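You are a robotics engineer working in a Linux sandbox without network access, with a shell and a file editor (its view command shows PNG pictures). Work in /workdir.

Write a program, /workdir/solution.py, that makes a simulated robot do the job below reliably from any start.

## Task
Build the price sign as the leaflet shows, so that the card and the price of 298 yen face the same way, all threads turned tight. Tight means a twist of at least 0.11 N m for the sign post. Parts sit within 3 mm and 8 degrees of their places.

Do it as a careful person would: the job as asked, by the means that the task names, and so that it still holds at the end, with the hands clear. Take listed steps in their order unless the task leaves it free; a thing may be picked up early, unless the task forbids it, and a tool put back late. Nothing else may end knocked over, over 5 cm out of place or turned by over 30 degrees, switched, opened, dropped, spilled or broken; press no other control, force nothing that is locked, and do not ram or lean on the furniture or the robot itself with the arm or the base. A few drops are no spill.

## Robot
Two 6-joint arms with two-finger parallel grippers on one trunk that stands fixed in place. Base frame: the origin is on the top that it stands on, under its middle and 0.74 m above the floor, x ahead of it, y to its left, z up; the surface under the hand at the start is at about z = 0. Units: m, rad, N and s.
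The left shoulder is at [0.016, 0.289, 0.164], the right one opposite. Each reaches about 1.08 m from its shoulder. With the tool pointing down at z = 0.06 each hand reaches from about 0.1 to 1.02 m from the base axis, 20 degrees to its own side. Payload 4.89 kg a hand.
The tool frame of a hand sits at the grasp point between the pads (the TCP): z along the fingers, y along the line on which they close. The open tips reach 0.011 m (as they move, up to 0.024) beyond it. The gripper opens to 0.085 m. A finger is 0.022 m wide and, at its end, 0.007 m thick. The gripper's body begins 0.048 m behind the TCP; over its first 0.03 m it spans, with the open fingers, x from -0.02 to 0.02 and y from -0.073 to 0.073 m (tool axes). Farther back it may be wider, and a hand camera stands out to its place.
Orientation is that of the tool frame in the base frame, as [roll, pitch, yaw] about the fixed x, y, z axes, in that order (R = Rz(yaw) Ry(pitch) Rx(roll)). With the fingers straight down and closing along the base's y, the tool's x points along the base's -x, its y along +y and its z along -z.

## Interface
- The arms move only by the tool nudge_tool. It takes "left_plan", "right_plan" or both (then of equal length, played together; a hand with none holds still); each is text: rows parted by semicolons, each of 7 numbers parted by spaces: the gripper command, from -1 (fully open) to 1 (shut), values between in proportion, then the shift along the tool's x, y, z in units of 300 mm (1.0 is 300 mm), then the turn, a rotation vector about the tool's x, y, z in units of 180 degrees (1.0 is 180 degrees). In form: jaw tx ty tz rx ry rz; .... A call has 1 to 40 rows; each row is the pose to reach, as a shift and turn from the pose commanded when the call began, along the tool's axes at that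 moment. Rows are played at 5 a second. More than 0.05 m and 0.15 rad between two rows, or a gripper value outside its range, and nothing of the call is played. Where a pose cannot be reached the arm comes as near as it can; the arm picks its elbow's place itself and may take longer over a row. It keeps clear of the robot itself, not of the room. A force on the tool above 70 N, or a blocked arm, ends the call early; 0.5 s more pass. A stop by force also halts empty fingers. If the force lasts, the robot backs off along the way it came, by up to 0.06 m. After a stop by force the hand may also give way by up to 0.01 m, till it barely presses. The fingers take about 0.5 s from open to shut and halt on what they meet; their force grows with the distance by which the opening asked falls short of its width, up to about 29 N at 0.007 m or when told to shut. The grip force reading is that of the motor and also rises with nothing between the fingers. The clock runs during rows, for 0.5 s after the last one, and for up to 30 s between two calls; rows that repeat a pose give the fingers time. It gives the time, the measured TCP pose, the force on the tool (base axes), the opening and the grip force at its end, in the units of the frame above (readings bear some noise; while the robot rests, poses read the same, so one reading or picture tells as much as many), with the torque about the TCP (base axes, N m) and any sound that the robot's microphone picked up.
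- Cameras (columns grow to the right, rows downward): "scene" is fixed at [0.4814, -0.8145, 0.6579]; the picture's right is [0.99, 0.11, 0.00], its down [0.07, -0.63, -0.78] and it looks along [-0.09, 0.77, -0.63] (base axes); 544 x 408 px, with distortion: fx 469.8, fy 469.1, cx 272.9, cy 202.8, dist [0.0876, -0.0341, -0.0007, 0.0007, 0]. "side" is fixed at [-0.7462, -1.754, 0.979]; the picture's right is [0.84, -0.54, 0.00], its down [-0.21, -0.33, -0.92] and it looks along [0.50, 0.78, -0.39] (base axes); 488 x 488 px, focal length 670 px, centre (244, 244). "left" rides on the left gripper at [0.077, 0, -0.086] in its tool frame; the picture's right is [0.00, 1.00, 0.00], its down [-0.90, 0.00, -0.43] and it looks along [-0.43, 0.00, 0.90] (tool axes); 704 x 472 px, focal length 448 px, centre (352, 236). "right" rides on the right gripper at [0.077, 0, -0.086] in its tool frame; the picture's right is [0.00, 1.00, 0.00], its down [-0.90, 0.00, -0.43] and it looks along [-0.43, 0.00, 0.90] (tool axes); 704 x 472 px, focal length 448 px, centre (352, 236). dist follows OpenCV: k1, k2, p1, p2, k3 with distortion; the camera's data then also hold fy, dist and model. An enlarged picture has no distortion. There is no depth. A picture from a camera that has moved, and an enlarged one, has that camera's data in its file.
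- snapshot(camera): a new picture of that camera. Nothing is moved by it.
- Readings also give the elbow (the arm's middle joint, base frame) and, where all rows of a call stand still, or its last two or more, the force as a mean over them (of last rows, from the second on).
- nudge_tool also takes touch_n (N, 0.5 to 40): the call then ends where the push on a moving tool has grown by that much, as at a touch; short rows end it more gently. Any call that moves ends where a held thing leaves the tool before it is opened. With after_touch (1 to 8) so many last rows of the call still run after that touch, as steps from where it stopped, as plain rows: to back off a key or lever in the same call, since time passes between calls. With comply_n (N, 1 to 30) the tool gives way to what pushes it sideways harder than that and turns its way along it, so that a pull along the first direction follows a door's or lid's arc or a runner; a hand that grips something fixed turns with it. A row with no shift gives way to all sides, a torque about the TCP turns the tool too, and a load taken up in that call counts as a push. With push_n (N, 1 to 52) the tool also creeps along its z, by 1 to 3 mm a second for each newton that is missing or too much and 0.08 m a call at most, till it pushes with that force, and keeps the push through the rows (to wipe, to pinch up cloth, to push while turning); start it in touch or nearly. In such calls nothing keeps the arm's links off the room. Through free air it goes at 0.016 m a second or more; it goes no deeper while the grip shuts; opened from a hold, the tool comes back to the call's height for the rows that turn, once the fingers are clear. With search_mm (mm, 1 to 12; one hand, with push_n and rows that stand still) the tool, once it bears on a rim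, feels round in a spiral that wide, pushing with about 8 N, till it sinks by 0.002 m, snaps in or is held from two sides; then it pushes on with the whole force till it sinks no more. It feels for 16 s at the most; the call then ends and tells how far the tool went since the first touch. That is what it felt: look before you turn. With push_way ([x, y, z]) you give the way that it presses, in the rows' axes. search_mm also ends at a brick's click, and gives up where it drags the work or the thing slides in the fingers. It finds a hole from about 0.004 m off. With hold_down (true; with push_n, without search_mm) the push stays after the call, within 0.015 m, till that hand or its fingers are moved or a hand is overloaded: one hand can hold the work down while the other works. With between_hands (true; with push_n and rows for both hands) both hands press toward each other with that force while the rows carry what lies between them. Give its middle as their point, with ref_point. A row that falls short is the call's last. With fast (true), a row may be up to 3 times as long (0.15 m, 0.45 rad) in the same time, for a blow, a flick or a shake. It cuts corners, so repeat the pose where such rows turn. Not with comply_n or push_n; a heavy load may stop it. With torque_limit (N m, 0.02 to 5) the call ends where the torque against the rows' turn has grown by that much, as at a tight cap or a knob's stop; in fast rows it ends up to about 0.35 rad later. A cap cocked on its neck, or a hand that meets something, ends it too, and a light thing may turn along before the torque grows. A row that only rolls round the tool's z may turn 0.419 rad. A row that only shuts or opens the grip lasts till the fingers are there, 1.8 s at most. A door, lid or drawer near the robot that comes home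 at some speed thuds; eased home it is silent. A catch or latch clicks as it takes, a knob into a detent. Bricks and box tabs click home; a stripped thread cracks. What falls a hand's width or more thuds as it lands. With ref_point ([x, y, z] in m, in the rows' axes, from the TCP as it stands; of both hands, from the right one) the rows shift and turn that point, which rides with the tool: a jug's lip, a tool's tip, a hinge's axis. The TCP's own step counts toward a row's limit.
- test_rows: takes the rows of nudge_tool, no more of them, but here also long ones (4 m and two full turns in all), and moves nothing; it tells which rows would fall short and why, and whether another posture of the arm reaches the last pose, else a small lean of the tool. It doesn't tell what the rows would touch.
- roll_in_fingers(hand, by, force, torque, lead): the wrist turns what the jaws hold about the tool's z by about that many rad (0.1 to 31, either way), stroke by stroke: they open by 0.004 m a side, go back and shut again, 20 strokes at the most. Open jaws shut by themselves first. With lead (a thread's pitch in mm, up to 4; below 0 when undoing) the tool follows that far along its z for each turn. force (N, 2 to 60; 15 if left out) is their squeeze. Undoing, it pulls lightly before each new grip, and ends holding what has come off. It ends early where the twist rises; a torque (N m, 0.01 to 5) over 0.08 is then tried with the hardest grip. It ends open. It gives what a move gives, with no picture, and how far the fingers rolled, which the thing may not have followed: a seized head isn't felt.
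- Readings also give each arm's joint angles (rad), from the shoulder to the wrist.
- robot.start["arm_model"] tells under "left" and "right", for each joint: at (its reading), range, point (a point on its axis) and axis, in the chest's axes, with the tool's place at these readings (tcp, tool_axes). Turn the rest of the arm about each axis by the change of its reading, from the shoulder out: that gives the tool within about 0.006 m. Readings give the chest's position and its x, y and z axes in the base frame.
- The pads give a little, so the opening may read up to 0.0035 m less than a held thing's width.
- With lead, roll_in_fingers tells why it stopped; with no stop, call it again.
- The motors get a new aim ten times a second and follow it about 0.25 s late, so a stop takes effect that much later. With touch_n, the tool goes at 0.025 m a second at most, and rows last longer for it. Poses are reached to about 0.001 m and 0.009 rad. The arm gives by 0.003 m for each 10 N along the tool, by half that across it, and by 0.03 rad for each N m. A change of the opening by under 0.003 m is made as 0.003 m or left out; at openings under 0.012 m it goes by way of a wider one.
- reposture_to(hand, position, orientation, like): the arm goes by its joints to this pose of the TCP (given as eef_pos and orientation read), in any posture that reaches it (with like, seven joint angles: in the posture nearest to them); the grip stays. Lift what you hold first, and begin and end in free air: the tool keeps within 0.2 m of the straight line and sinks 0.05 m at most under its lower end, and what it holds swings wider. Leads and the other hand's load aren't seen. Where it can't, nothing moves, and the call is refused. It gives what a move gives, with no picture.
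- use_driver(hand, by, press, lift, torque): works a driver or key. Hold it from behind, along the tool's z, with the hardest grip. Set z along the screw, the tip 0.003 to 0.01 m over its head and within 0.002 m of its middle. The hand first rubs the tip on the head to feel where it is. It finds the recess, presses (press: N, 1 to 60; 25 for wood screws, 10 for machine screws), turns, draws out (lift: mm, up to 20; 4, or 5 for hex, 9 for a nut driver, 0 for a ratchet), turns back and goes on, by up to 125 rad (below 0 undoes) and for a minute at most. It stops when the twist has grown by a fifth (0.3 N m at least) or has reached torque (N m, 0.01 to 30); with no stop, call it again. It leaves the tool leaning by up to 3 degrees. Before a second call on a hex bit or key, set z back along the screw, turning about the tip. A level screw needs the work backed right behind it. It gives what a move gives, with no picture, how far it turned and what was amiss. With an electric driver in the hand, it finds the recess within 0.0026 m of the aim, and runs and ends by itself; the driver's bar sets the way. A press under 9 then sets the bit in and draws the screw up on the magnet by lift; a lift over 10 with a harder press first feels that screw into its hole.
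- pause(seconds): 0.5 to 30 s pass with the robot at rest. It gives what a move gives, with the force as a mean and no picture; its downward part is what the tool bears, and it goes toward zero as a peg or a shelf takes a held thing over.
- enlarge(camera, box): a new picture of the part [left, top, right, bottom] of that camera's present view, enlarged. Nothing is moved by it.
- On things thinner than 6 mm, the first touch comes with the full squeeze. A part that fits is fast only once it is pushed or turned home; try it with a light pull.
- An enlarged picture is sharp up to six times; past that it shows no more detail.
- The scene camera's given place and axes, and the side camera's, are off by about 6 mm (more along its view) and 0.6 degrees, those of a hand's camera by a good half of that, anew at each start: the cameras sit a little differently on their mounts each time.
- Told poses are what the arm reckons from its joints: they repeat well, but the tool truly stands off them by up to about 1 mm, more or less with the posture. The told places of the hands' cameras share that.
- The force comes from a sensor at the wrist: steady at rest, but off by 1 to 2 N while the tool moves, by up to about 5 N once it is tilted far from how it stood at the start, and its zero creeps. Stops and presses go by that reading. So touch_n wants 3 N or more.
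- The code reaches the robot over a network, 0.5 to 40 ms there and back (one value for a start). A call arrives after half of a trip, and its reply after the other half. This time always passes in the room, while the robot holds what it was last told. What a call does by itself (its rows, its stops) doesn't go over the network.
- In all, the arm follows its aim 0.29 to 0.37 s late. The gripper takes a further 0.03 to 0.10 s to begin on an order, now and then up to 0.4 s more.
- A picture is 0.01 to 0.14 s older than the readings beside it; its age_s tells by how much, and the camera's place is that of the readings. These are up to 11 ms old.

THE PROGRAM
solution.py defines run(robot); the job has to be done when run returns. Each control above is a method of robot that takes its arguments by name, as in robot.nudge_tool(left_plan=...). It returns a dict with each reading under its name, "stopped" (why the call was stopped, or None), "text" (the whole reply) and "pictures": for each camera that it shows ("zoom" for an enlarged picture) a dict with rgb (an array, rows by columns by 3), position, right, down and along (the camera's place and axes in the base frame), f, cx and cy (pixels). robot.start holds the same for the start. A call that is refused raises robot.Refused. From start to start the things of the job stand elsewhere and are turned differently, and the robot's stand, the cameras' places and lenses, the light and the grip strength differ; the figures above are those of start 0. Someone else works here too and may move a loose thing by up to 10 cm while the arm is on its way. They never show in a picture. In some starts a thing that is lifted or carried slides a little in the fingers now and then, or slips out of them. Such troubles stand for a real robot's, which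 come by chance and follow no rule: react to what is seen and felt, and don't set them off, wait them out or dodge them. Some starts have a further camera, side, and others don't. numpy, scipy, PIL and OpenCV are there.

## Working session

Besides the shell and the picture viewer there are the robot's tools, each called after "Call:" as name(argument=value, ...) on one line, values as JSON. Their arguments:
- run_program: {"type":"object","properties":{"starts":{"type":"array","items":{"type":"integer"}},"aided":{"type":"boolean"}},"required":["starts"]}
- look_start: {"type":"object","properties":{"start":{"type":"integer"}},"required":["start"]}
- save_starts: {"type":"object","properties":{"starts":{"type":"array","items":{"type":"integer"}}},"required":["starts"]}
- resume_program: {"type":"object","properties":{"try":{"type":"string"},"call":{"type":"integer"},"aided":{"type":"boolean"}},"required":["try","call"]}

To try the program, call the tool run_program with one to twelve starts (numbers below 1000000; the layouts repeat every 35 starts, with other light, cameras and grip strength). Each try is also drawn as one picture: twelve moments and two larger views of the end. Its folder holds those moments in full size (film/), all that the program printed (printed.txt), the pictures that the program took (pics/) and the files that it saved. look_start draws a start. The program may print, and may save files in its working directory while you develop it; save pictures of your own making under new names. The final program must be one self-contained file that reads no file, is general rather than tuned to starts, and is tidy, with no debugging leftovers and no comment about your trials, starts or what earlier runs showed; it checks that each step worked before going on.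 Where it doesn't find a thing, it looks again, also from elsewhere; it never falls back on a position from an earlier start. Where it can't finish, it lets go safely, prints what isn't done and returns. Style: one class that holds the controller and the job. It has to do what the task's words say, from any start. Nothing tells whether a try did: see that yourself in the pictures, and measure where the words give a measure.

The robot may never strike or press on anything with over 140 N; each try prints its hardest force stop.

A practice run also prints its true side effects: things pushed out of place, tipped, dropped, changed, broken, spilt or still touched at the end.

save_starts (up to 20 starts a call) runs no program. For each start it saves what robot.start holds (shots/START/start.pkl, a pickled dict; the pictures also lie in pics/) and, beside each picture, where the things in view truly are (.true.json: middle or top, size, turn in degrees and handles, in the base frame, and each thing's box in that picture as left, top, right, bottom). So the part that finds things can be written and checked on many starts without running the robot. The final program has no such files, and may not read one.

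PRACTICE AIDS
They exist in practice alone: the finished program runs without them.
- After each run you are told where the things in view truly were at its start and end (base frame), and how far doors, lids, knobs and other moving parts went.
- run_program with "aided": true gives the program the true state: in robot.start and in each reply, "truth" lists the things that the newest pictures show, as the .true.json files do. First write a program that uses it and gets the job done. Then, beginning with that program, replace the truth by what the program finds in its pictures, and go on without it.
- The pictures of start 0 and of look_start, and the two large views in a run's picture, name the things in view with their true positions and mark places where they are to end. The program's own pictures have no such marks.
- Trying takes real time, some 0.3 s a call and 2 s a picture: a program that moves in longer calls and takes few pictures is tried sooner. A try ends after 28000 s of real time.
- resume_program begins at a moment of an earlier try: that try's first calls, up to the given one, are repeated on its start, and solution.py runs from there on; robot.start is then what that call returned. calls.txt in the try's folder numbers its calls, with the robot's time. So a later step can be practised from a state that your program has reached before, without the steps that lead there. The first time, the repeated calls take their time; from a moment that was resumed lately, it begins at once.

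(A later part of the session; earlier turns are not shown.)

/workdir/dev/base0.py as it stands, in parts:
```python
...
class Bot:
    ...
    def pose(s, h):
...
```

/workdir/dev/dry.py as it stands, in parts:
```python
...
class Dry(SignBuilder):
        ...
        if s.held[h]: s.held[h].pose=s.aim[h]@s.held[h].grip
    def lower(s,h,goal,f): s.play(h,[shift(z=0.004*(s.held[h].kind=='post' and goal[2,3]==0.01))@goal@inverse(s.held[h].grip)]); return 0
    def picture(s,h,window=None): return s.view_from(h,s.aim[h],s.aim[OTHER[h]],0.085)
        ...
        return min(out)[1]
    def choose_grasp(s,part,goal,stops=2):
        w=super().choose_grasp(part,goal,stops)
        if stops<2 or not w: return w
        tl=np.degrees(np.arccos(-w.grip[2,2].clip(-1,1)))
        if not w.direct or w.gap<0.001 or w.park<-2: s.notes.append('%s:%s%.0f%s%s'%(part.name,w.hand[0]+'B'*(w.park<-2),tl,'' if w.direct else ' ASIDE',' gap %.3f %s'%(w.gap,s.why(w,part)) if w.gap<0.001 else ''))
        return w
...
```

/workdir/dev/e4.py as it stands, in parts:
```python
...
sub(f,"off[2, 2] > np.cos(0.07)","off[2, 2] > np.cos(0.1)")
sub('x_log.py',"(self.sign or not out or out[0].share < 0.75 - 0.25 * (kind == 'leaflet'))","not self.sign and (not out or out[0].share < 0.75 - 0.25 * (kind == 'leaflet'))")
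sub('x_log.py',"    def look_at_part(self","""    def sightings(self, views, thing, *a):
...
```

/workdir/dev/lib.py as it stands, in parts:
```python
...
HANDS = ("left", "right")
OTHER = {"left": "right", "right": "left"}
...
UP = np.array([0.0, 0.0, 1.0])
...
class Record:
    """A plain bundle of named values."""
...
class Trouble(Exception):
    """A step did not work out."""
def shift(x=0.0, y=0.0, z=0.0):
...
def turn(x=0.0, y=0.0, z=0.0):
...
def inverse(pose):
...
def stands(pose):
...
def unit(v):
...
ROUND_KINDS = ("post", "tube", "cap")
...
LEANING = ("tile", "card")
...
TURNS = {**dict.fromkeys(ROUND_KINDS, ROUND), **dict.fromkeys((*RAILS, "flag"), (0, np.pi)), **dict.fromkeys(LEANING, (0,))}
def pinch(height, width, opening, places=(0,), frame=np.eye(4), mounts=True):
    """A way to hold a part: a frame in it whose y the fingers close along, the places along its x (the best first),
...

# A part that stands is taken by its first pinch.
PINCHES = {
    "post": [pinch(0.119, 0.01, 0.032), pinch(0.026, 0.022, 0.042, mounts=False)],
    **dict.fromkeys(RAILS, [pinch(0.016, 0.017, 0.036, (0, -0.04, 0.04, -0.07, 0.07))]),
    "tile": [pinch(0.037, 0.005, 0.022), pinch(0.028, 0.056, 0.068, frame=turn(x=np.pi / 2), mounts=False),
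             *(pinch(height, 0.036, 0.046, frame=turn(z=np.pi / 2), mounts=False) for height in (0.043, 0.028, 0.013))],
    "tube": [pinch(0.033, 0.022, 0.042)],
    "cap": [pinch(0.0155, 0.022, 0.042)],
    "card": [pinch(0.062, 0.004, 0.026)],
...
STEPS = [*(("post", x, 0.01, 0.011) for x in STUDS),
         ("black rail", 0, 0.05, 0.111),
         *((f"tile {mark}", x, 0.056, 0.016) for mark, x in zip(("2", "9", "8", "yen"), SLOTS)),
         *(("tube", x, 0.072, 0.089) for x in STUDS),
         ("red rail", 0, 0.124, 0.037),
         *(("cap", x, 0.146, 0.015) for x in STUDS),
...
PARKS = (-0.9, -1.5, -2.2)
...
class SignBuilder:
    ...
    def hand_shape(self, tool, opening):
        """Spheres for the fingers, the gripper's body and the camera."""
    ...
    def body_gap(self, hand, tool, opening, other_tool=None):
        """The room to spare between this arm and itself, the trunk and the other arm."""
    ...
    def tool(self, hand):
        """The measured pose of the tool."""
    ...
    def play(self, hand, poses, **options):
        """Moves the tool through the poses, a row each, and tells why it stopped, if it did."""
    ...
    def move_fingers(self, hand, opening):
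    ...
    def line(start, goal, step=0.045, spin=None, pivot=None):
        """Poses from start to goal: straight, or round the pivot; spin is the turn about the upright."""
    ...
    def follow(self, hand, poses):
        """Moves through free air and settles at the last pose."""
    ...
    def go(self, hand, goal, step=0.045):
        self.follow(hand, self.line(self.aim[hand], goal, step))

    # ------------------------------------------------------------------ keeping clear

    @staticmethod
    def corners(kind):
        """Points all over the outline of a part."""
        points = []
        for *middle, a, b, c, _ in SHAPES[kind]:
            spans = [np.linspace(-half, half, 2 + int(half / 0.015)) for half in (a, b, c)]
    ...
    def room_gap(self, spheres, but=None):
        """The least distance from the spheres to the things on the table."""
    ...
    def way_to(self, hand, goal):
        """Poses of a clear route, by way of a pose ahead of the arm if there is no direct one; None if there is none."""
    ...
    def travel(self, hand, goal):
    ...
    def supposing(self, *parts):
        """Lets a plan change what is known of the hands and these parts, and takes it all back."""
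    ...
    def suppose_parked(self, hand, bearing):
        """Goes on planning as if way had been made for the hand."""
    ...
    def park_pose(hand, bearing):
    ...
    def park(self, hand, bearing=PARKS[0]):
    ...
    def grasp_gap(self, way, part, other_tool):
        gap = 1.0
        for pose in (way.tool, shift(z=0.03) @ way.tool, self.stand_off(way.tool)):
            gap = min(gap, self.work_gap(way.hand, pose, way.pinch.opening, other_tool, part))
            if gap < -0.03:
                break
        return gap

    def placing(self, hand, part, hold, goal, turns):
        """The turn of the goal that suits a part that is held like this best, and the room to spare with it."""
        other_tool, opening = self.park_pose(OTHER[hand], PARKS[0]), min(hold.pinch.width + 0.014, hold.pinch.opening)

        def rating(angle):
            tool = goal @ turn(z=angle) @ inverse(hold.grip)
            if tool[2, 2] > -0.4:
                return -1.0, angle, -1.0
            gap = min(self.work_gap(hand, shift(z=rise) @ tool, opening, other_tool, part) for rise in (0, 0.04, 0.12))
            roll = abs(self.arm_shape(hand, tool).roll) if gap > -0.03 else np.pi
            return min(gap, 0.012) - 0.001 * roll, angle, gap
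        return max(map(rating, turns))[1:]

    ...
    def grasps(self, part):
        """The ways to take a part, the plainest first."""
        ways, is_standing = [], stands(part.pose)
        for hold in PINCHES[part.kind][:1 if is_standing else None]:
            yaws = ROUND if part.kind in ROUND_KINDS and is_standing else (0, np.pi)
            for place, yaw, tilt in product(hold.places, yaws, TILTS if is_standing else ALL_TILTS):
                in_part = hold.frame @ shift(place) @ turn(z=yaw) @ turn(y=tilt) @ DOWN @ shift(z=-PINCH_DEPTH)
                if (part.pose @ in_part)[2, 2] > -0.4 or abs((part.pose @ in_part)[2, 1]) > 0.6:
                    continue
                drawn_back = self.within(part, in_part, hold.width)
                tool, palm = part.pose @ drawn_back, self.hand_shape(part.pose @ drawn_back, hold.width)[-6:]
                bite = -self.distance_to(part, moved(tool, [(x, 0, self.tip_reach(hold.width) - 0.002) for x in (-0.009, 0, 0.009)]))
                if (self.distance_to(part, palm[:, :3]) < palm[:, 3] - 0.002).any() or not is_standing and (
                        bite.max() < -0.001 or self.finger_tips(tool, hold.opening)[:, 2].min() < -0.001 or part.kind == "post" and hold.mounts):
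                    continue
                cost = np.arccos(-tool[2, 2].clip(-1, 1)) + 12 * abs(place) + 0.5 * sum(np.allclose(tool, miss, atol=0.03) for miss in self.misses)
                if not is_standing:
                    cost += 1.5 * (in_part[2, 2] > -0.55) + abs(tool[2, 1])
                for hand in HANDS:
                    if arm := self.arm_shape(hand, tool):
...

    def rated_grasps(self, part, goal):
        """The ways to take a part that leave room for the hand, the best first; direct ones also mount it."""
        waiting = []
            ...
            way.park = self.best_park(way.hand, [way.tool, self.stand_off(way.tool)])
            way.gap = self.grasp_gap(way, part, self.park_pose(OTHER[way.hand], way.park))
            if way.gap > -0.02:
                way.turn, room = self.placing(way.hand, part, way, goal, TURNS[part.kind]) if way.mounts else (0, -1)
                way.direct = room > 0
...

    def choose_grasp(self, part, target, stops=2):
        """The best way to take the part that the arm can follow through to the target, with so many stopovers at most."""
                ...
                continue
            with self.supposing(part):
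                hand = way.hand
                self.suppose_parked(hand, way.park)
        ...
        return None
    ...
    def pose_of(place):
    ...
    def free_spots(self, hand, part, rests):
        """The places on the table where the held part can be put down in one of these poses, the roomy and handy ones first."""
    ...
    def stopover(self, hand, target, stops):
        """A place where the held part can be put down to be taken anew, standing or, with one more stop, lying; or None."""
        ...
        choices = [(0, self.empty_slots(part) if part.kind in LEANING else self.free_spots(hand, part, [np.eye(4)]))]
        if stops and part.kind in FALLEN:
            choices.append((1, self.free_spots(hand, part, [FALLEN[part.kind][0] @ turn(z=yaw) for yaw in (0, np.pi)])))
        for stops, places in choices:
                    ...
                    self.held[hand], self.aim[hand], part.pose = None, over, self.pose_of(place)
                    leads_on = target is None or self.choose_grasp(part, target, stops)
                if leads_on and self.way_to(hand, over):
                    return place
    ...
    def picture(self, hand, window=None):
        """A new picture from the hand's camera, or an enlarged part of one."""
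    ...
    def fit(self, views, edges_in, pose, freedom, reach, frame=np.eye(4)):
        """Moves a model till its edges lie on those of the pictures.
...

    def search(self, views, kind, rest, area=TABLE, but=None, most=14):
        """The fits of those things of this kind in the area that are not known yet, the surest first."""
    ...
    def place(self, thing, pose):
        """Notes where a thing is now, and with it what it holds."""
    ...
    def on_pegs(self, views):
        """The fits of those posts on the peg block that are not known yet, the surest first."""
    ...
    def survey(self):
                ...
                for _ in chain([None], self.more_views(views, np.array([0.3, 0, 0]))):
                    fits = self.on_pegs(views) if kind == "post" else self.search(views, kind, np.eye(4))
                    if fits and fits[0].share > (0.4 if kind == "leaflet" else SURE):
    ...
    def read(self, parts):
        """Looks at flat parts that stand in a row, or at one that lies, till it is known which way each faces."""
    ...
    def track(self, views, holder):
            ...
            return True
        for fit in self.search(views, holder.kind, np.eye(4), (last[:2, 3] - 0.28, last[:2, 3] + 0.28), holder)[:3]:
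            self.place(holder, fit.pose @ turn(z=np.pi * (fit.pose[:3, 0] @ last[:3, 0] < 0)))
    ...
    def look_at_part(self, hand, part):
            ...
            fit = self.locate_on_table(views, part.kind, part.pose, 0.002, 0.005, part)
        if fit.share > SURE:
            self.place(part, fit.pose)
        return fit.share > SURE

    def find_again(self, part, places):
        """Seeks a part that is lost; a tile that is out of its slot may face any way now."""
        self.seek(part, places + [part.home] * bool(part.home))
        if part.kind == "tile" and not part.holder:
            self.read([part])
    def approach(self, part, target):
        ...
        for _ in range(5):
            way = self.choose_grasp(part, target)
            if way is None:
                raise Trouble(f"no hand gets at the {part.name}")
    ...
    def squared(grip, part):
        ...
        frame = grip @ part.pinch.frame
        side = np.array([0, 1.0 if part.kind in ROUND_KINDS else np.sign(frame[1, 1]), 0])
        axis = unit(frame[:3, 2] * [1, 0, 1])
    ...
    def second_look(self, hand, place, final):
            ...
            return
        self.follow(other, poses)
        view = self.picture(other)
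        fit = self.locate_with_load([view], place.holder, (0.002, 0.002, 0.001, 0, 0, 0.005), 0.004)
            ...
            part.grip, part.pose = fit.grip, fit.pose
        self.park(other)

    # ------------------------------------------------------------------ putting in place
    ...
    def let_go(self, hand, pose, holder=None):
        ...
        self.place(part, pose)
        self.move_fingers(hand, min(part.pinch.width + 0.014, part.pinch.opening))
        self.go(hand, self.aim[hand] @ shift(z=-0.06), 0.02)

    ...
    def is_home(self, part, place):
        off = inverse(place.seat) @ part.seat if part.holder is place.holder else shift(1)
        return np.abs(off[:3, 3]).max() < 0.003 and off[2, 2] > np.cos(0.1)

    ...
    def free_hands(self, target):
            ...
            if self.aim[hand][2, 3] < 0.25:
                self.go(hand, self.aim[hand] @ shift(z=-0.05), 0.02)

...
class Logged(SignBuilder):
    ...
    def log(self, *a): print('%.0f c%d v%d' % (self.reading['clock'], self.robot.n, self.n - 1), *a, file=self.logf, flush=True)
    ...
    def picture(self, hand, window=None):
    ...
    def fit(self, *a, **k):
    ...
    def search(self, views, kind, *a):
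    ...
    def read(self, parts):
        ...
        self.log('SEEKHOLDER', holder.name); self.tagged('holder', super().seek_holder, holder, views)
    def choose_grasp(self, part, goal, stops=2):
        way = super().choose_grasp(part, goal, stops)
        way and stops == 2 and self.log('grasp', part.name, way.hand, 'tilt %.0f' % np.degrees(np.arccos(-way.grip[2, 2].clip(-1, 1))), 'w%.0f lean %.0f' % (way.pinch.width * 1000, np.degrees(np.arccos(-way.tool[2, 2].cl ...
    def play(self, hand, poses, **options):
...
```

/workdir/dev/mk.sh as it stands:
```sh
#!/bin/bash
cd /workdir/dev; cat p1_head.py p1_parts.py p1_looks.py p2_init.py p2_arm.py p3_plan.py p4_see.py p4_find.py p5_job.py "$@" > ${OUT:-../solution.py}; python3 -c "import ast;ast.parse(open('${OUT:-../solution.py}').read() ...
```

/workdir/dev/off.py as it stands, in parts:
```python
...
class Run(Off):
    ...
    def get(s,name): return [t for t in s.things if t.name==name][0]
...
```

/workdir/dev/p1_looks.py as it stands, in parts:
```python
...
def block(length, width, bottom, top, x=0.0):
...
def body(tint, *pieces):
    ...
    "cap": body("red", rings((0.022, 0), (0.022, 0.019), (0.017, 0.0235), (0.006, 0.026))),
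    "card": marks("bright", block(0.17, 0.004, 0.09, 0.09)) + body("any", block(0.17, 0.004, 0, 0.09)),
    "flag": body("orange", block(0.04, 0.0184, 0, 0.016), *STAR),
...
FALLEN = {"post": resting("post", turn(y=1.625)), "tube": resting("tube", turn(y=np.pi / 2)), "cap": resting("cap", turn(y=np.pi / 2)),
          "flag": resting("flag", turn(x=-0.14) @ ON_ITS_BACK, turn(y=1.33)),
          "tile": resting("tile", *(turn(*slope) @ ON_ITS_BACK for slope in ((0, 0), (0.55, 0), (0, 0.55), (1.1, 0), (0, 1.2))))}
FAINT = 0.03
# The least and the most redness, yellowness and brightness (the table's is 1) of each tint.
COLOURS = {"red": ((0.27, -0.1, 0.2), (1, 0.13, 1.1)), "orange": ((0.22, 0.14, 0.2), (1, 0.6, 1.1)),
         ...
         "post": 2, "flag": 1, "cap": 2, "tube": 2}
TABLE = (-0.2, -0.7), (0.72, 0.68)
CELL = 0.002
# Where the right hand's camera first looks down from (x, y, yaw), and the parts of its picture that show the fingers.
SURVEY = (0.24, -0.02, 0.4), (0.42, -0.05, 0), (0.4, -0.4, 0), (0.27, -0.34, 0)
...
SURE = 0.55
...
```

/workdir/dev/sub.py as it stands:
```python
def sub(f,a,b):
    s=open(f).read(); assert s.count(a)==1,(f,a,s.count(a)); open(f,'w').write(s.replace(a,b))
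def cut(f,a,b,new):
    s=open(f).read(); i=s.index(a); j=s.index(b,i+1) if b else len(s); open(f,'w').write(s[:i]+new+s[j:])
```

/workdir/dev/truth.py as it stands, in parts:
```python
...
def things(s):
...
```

```bash
cd /workdir/dev; python3 - <<'E'
from sub import *
sub('p1_looks.py','+ body("any", block(0.17, 0.004, 0, 0.09)),','+ body("shiny", block(0.17, 0.004, 0, 0.09)),')
sub('p1_parts.py','"post": [pinch(0.119, 0.01, 0.032), pinch(0.026, 0.022, 0.042, mounts=False)],',
 '''"post": [pinch(0.119, 0.01, 0.032), pinch(0.026, 0.022, 0.042, mounts=False),
             *(pinch(height, 0.01, 0.022, mounts=False) for height in (0.058, 0.082))],''')
sub('p1_parts.py','"tube": [pinch(0.033, 0.022, 0.042)],','"tube": [pinch(0.033, 0.022, 0.042), pinch(0.026, 0.052, 0.068, frame=ENDWISE, mounts=False)],')
sub('p1_parts.py','"cap": [pinch(0.0155, 0.022, 0.042)],','"cap": [pinch(0.0155, 0.022, 0.042), pinch(0.013, 0.026, 0.042, frame=ENDWISE, mounts=False)],')
s=open('p1_parts.py').read().replace('frame=turn(x=np.pi / 2)','frame=ENDWISE').replace('frame=turn(z=np.pi / 2)','frame=EDGEWISE')
s=s.replace('# A part that stands is taken by its first pinch.\n','ENDWISE, EDGEWISE = turn(x=np.pi / 2), turn(z=np.pi / 2)\n# A part that stands is taken by its first pinch.\n'); open('p1_parts.py','w').write(s)
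sub('p5_job.py','1.0 if part.kind in ROUND_KINDS else np.sign(frame[1, 1])','1.0 if part.kind in ROUND_KINDS and part.pinch.frame[2, 2] > 0.5 else np.sign(frame[1, 1])')
# survey
sub('p4_find.py','def search(self, views, kind, rest, area=TABLE, but=None, most=14):','def search(self, views, kind, rest, area, but, most):')
sub('p4_find.py','fits = self.on_pegs(views) if kind == "post" else self.search(views, kind, np.eye(4))','''area = FAR_SIDE if kind == "leaflet" else TABLE
                    fits = self.on_pegs(views) if kind == "post" else self.search(views, kind, np.eye(4), area, None, 40)''')
sub('p4_find.py','last[:2, 3] + 0.28), holder)[:3]','last[:2, 3] + 0.28), holder, 14)[:3]')
sub('p1_looks.py','TABLE = (-0.2, -0.7), (0.72, 0.68)\n','TABLE = (-0.2, -0.7), (0.72, 0.68)\nFAR_SIDE = (0.25, -0.7), TABLE[1]\n')
# retreat
sub('p2_arm.py','''        self.follow(hand, self.line(self.aim[hand], goal, step))
''','''        self.follow(hand, self.line(self.aim[hand], goal, step))

    def draw_back(self, hand):
        """Backs the empty hand out along its fingers, or as much upward as it takes to keep clear of the robot."""
        start = self.aim[hand]
        goals = [shift(*0.06 * unit(share * UP - (1 - share) * start[:3, 2])) @ start for share in (0, 0.35, 0.7, 1)]
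        goal = max(goals, key=lambda goal: min(self.body_gap(hand, goal, self.opening(hand)), 0))
        self.play(hand, self.line(start, goal, 0.02) + [goal])
''')
sub('p5_job.py','''        self.move_fingers(hand, min(part.pinch.width + 0.014, part.pinch.opening))
        self.go(hand, self.aim[hand] @ shift(z=-0.06), 0.02)''','''        self.move_fingers(hand, min(part.pinch.width + 0.014, part.pinch.opening))
        self.draw_back(hand)''')
sub('p5_job.py','''                self.go(hand, self.aim[hand] @ shift(z=-0.05), 0.02)''','''                self.draw_back(hand)''')
# planning
sub('p3_plan.py','''            if gap < -0.03:
                break
        return gap''','''            if gap < -0.03 or gap < 0 and self.room_gap(self.hand_shape(pose, way.pinch.opening), part) < 0:
                return -1.0
        return gap''')
sub('p3_plan.py','def placing(self, hand, part, hold, goal, turns):','def placing(self, hand, part, hold, goal, turns, other_tool=None):')
sub('p3_plan.py','other_tool, opening = self.park_pose(OTHER[hand], PARKS[0]), min(hold.pinch.width + 0.014, hold.pinch.opening)','opening = min(hold.pinch.width + 0.014, hold.pinch.opening)')
sub('p3_plan.py','''            way.gap = self.grasp_gap(way, part, self.park_pose(OTHER[way.hand], way.park))
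''','''            other_tool = self.park_pose(OTHER[way.hand], way.park)
            way.gap = self.grasp_gap(way, part, other_tool)
''')
sub('p3_plan.py','goal, TURNS[part.kind]) if way.mounts else (0, -1)','goal, TURNS[part.kind], other_tool) if way.mounts else (0, -1)')
cut('p3_plan.py','    def choose_grasp(','            with self.supposing(part):\n                hand = way.hand','''    def choose_grasp(self, part, target, stops, tries, least_gap):
        """The best way to take the part that the arm can follow through to the target, with so many stopovers at most."""
        goal = self.pose_of(target)
        for way in islice(self.rated_grasps(part, goal), tries):
            if way.gap < least_gap or not (stops or way.direct):
                continue
''')
sub('p3_plan.py','self.choose_grasp(part, target, stops)\n','self.choose_grasp(part, target, stops, 2 + stops, 0.003)\n')
sub('p5_job.py','''            way = self.choose_grasp(part, target)
''','''            way = not stands(part.pose) and self.choose_grasp(part, target, 1, 8, 0) or self.choose_grasp(part, target, 2, 16, -0.02)
''')
sub('p5_job.py','''        self.follow(other, poses)
        view = self.picture(other)''','''        parked = self.aim[other]
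        self.follow(other, poses)
        view = self.picture(other)''')
sub('p5_job.py','        self.park(other)\n','        self.travel(other, parked)\n')
sub('p5_job.py','''        if fit.share > SURE:
            self.place(part, fit.pose)
        return fit.share > SURE
''','''        is_seen = fit.share > (SURE if stands(part.pose) else 0.4)
        if is_seen:
            self.place(part, fit.pose)
        return is_seen
''')
sub('p5_job.py','''a tile that is out of its slot may face any way now."""''','''a tile may face any way now."""''')
sub('p5_job.py','if part.kind == "tile" and not part.holder:','if part.kind == "tile":')
sub('p5_job.py','and off[2, 2] > np.cos(0.1)','and off[2, 2] > np.cos(0.1) and (part.kind not in LEANING or off[0, 0] > 0)')
sub('x_log.py','''    def choose_grasp(self, part, goal, stops=2):
        way = super().choose_grasp(part, goal, stops)
        way and stops == 2 and''','''    def choose_grasp(self, part, goal, stops, tries, least):
        way = super().choose_grasp(part, goal, stops, tries, least)
        way and tries > 3 and''')
sub('dry.py','''    def choose_grasp(s,part,goal,stops=2):
        w=super().choose_grasp(part,goal,stops)
        if stops<2 or not w: return w''','''    def choose_grasp(s,part,goal,stops,tries,least):
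        w=super().choose_grasp(part,goal,stops,tries,least)
        if tries<4 or not w: return w''')
sub('dry.py',"goal[2,3]==0.01","abs(goal[2,3]-0.01)<1e-4")
E
OUT=lib.py ./mk.sh x_log.py; cat > t31.py <<'E'
from off import *
class Plan(Run):
    def at(s,n):
        v=super().at(n); s.aim=dict(v.p['aims']); s.jaw=dict.fromkeys(HANDS,0.); s.busy=v.p['busy']; s.misses=[]; s.headroom=0.12
        for t in s.things: t.home=None
        return v
    def opening(s,h): return 0.04
    def target(s,name): st=next(x for x in STEPS if x[0]==name); return Record(holder=s.sign,seat=shift(st[1],0,st[2]),entry=st[3])
def desc(w): return w and '%s w%.0f h%.0f tilt %.0f lean %.0f gap %.3f %s'%(w.hand,w.pinch.width*1e3,w.pinch.frame[2,3]*1e3,np.degrees(np.arccos(-w.grip[2,2].clip(-1,1))),np.degrees(np.arccos(-w.tool[2,2].clip(-1,1))),w.gap,'direct' if w.direct else '')
if __name__=='__main__':
    r=Plan('026_start16'); r.at(65); p=r.get('tile yen'); T=r.target('tile yen'); print(p.pose[:3,2],p.pose[:3,3])
    ways=list(islice(r.rated_grasps(p,r.pose_of(T)),16)); print(len(r.grasps(p)),len(ways))
    for w in ways[:16:2]:
        with r.supposing(p):
            h=w.hand; r.suppose_parked(h,w.park); r.held[h],r.aim[h]=p,shift(z=0.03)@w.tool; p.grip,p.pinch=w.grip,w.pinch
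            spots=list(islice(r.free_spots(h,p,[FALLEN['tile'][0]@turn(z=y) for y in (0,np.pi)]),200)); roomy=[x for x in spots if r.placing(h,p,p,x.seat,[0])[1]>0.008]
            print(desc(w),len(spots),len(roomy),max([r.placing(h,p,p,x.seat,[0])[1] for x in spots[:40]],default=0))
E
OMP_NUM_THREADS=1 python3 t31.py
```

```text
[-0.  0. -1.] [0.33 0.15 0.06]
186 16
left w36 h13 tilt 180 lean 0 gap 0.016  0 0 0
right w36 h13 tilt 180 lean 0 gap 0.016  0 0 0
left w36 h13 tilt 171 lean 9 gap 0.016  0 0 0
left w36 h28 tilt 180 lean 0 gap 0.001  0 0 0
left w36 h13 tilt 171 lean 9 gap 0.016  0 0 0
right w36 h13 tilt 171 lean 9 gap 0.016  0 0 0
right w36 h28 tilt 180 lean 0 gap 0.001  0 0 0
left w36 h13 tilt 162 lean 18 gap 0.015  0 0 0
```

```bash
cd /workdir/dev; python3 - <<'E'
from sub import *
sub('p3_plan.py','''                    cost += 1.5 * (in_part[2, 2] > -0.55) + abs(tool[2, 1])
''','''                    can_stand, *can_lie = [(rest @ in_part)[2, 2] < -0.55 for rest in (np.eye(4), *LAID[part.kind])]
                    cost += 1.5 * (not can_stand) * (2 - any(can_lie)) + abs(tool[2, 1])
''')
sub('p3_plan.py','self.free_spots(hand, part, [FALLEN[part.kind][0] @ turn(z=yaw) for yaw in (0, np.pi)])','self.free_spots(hand, part, LAID[part.kind])')
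sub('p3_plan.py','if stops and part.kind in FALLEN:','if stops and part.kind in LAID:')
sub('p1_looks.py','FAINT = 0.03\n','LAID = {kind: [rests[0] @ turn(z=yaw) for yaw in (0, np.pi)] for kind, rests in FALLEN.items()}\nFAINT = 0.03\n')
E
OUT=lib.py ./mk.sh x_log.py; cat > t32.py <<'E'
from t31 import *
def chain_of(r,p,T):
    out=[]
    for k in range(6):
        t=time.time(); w=not stands(p.pose) and r.choose_grasp(p,T,1,8,0) or r.choose_grasp(p,T,2,16,-0.02); out.append('%s (%.0fs)'%(desc(w),time.time()-t))
        if not w or w.direct: break
        h=w.hand; r.suppose_parked(h,w.park); r.busy=h; r.held[h],r.aim[h]=p,shift(z=0.03)@w.tool; p.grip,p.pinch,p.holder=w.grip,w.pinch,None
        pl=r.stopover(h,T,1)
        if not pl: out.append('nostop'); break
        p.pose=r.pose_of(pl); p.holder=pl.holder; r.held[h]=None; r.aim[h]=shift(z=0.06)@p.pose@inverse(p.grip); out.append('-> %s up %.1f'%(pl.holder.name if pl.holder else p.pose[:2,3].round(2),p.pose[2,2]))
    return ' '.join(out)
if __name__=='__main__':
  for d,n,name in (('16',65,'tile yen'),('13',54,'tile yen'),('13',58,'tile yen'),('1',55,'tile 2'),('4',24,'post'),('30',25,'post'),('1',137,'tube')):
    r=Plan('026_start'+d); r.at(n); p=[t for t in r.things if t.name==name and not stands(t.pose)][0]
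    print(d,name,chain_of(r,p,r.target(name)),flush=True)
E
OMP_NUM_THREADS=1 timeout 570 python3 t32.py
```

```text
16 tile yen left w36 h13 tilt 126 lean 54 gap 0.013  (19s) -> [0.27 0.08] up 0.0 left w36 h43 tilt 54 lean 36 gap 0.022  (1s) -> tile rack up 1.0 left w5 h37 tilt 0 lean 0 gap 0.008 direct (0s)
13 tile yen left w36 h43 tilt 54 lean 60 gap 0.009  (5s) -> [0.48 0.51] up 0.0 left w36 h43 tilt 54 lean 36 gap 0.013  (1s) -> tile rack up 1.0 left w5 h37 tilt 0 lean 0 gap 0.008 direct (0s)
13 tile yen left w36 h43 tilt 54 lean 36 gap 0.013  (1s) -> tile rack up 1.0 left w5 h37 tilt 0 lean 0 gap 0.008 direct (0s)
1 tile 2 right w36 h43 tilt 54 lean 36 gap 0.007  (6s) -> foot up 1.0 right w5 h37 tilt 0 lean 0 gap 0.007 direct (1s)
4 post left w10 h82 tilt 54 lean 39 gap 0.007  (1s) -> [0.16 0.04] up 1.0 left w10 h119 tilt 0 lean 0 gap 0.058 direct (0s)
30 post left w22 h26 tilt 54 lean 44 gap -0.000  (5s) -> [0.52 0.17] up -0.1 left w10 h82 tilt 54 lean 39 gap 0.019  (1s) -> [0.52 0.28] up 1.0 left w10 h119 tilt 0 lean 0 gap 0.083 direct (0s)
1 tube left w22 h33 tilt 108 lean 4 gap 0.018  (3s) -> [0.16 0.01] up 0.0 right w22 h33 tilt 45 lean 45 gap 0.021 direct (1s)
```

```bash
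cd /workdir/dev; python3 - <<'E'
from sub import *
sub('p3_plan.py','        for hold in PINCHES[part.kind][:1 if is_standing else None]:','        for rank, hold in enumerate(PINCHES[part.kind][:1 if is_standing else None]):')
sub('p3_plan.py','(2 - any(can_lie)) + abs(tool[2, 1])','(2 - any(can_lie)) + abs(tool[2, 1]) + 0.1 * rank')
E
cat > x_drop.py <<'E'
class Dropper(Logged):
    todo = (); armed = False
    def survey(self):
        super().survey(); seed = int(self.things[1].pose[0, 3] * 1e6); self.rng = np.random.default_rng(seed)
        self.todo = [str(self.rng.choice(x)) for x in (['post', 'post', 'black rail'], ['tile 2', 'tile 9', 'tile 8', 'tile yen'], ['tube', 'red rail', 'tube'], ['cap', 'flag', 'cap'])]; self.log('TODO', self.todo)
    def take(self, part, target):
        out = super().take(part, target)
        if part.name in self.todo: self.todo.remove(part.name); self.armed = True
        return out
    def travel(self, hand, goal):
        if not (self.armed and self.held[hand]): return super().travel(hand, goal)
        self.armed = False; poses = self.way_to(hand, goal); k = int(self.rng.integers(3, min(13, len(poses)))); part = self.held[hand]
        self.play(hand, poses[:k]); self.move_fingers(hand, part.pinch.width + 0.02)
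        raise Trouble('DROPPED %s from %.2f' % (part.name, part.pose[2, 3]))
Logged = Dropper
E
OUT=lib.py ./mk.sh x_log.py; ./mk.sh x_log.py x_drop.py; cat > lg2.sh <<'E'
#!/bin/bash
for d in /workdir/runs/$1*; do echo "== $(basename $d)"; grep -E "TROUBLE|FAIL|DONE|SOUGHT|NOTSEEN|ASIDE|force on|${2:-zzzz}" $d/log.txt | cut -d' ' -f2- | sed -E 's/; looking again//; s/; the commanded.*//; s/\[[^]]*\] ->/->/; s/the (left|right) arm did not get there/NGT/;s/\(stopped in row [0-9]+ \([a-z]* hand\)://; s/true-est/te/; s/^c[0-9]+ //; s/ on None//; s/TROUBLE/!/' | cut -c1-${W:-115} | uniq | head -${N:-30}; done
E
chmod +x lg2.sh; (for g in "0 5 8 10" "29 12 15 18"; do OMP_NUM_THREADS=1 timeout 560 python3 dry.py 0 $g > dryd_${g%% *}.txt 2>&1 & done; wait); cat dryd_*.txt | cut -c1-160
```

```text
0 ok cpu 23 flag:lB0
5 ok cpu 20 black rail:l54 ASIDE
8 ok cpu 32 black rail:rB0; cap:lB0; flag:lB0
10 ok cpu 26 
29 ok cpu 27 cap:lB0; cap:lB12
12 ok cpu 26 cap:lB0
15 ok cpu 23 black rail:rB0; cap:lB12
18 ok cpu 25 
```

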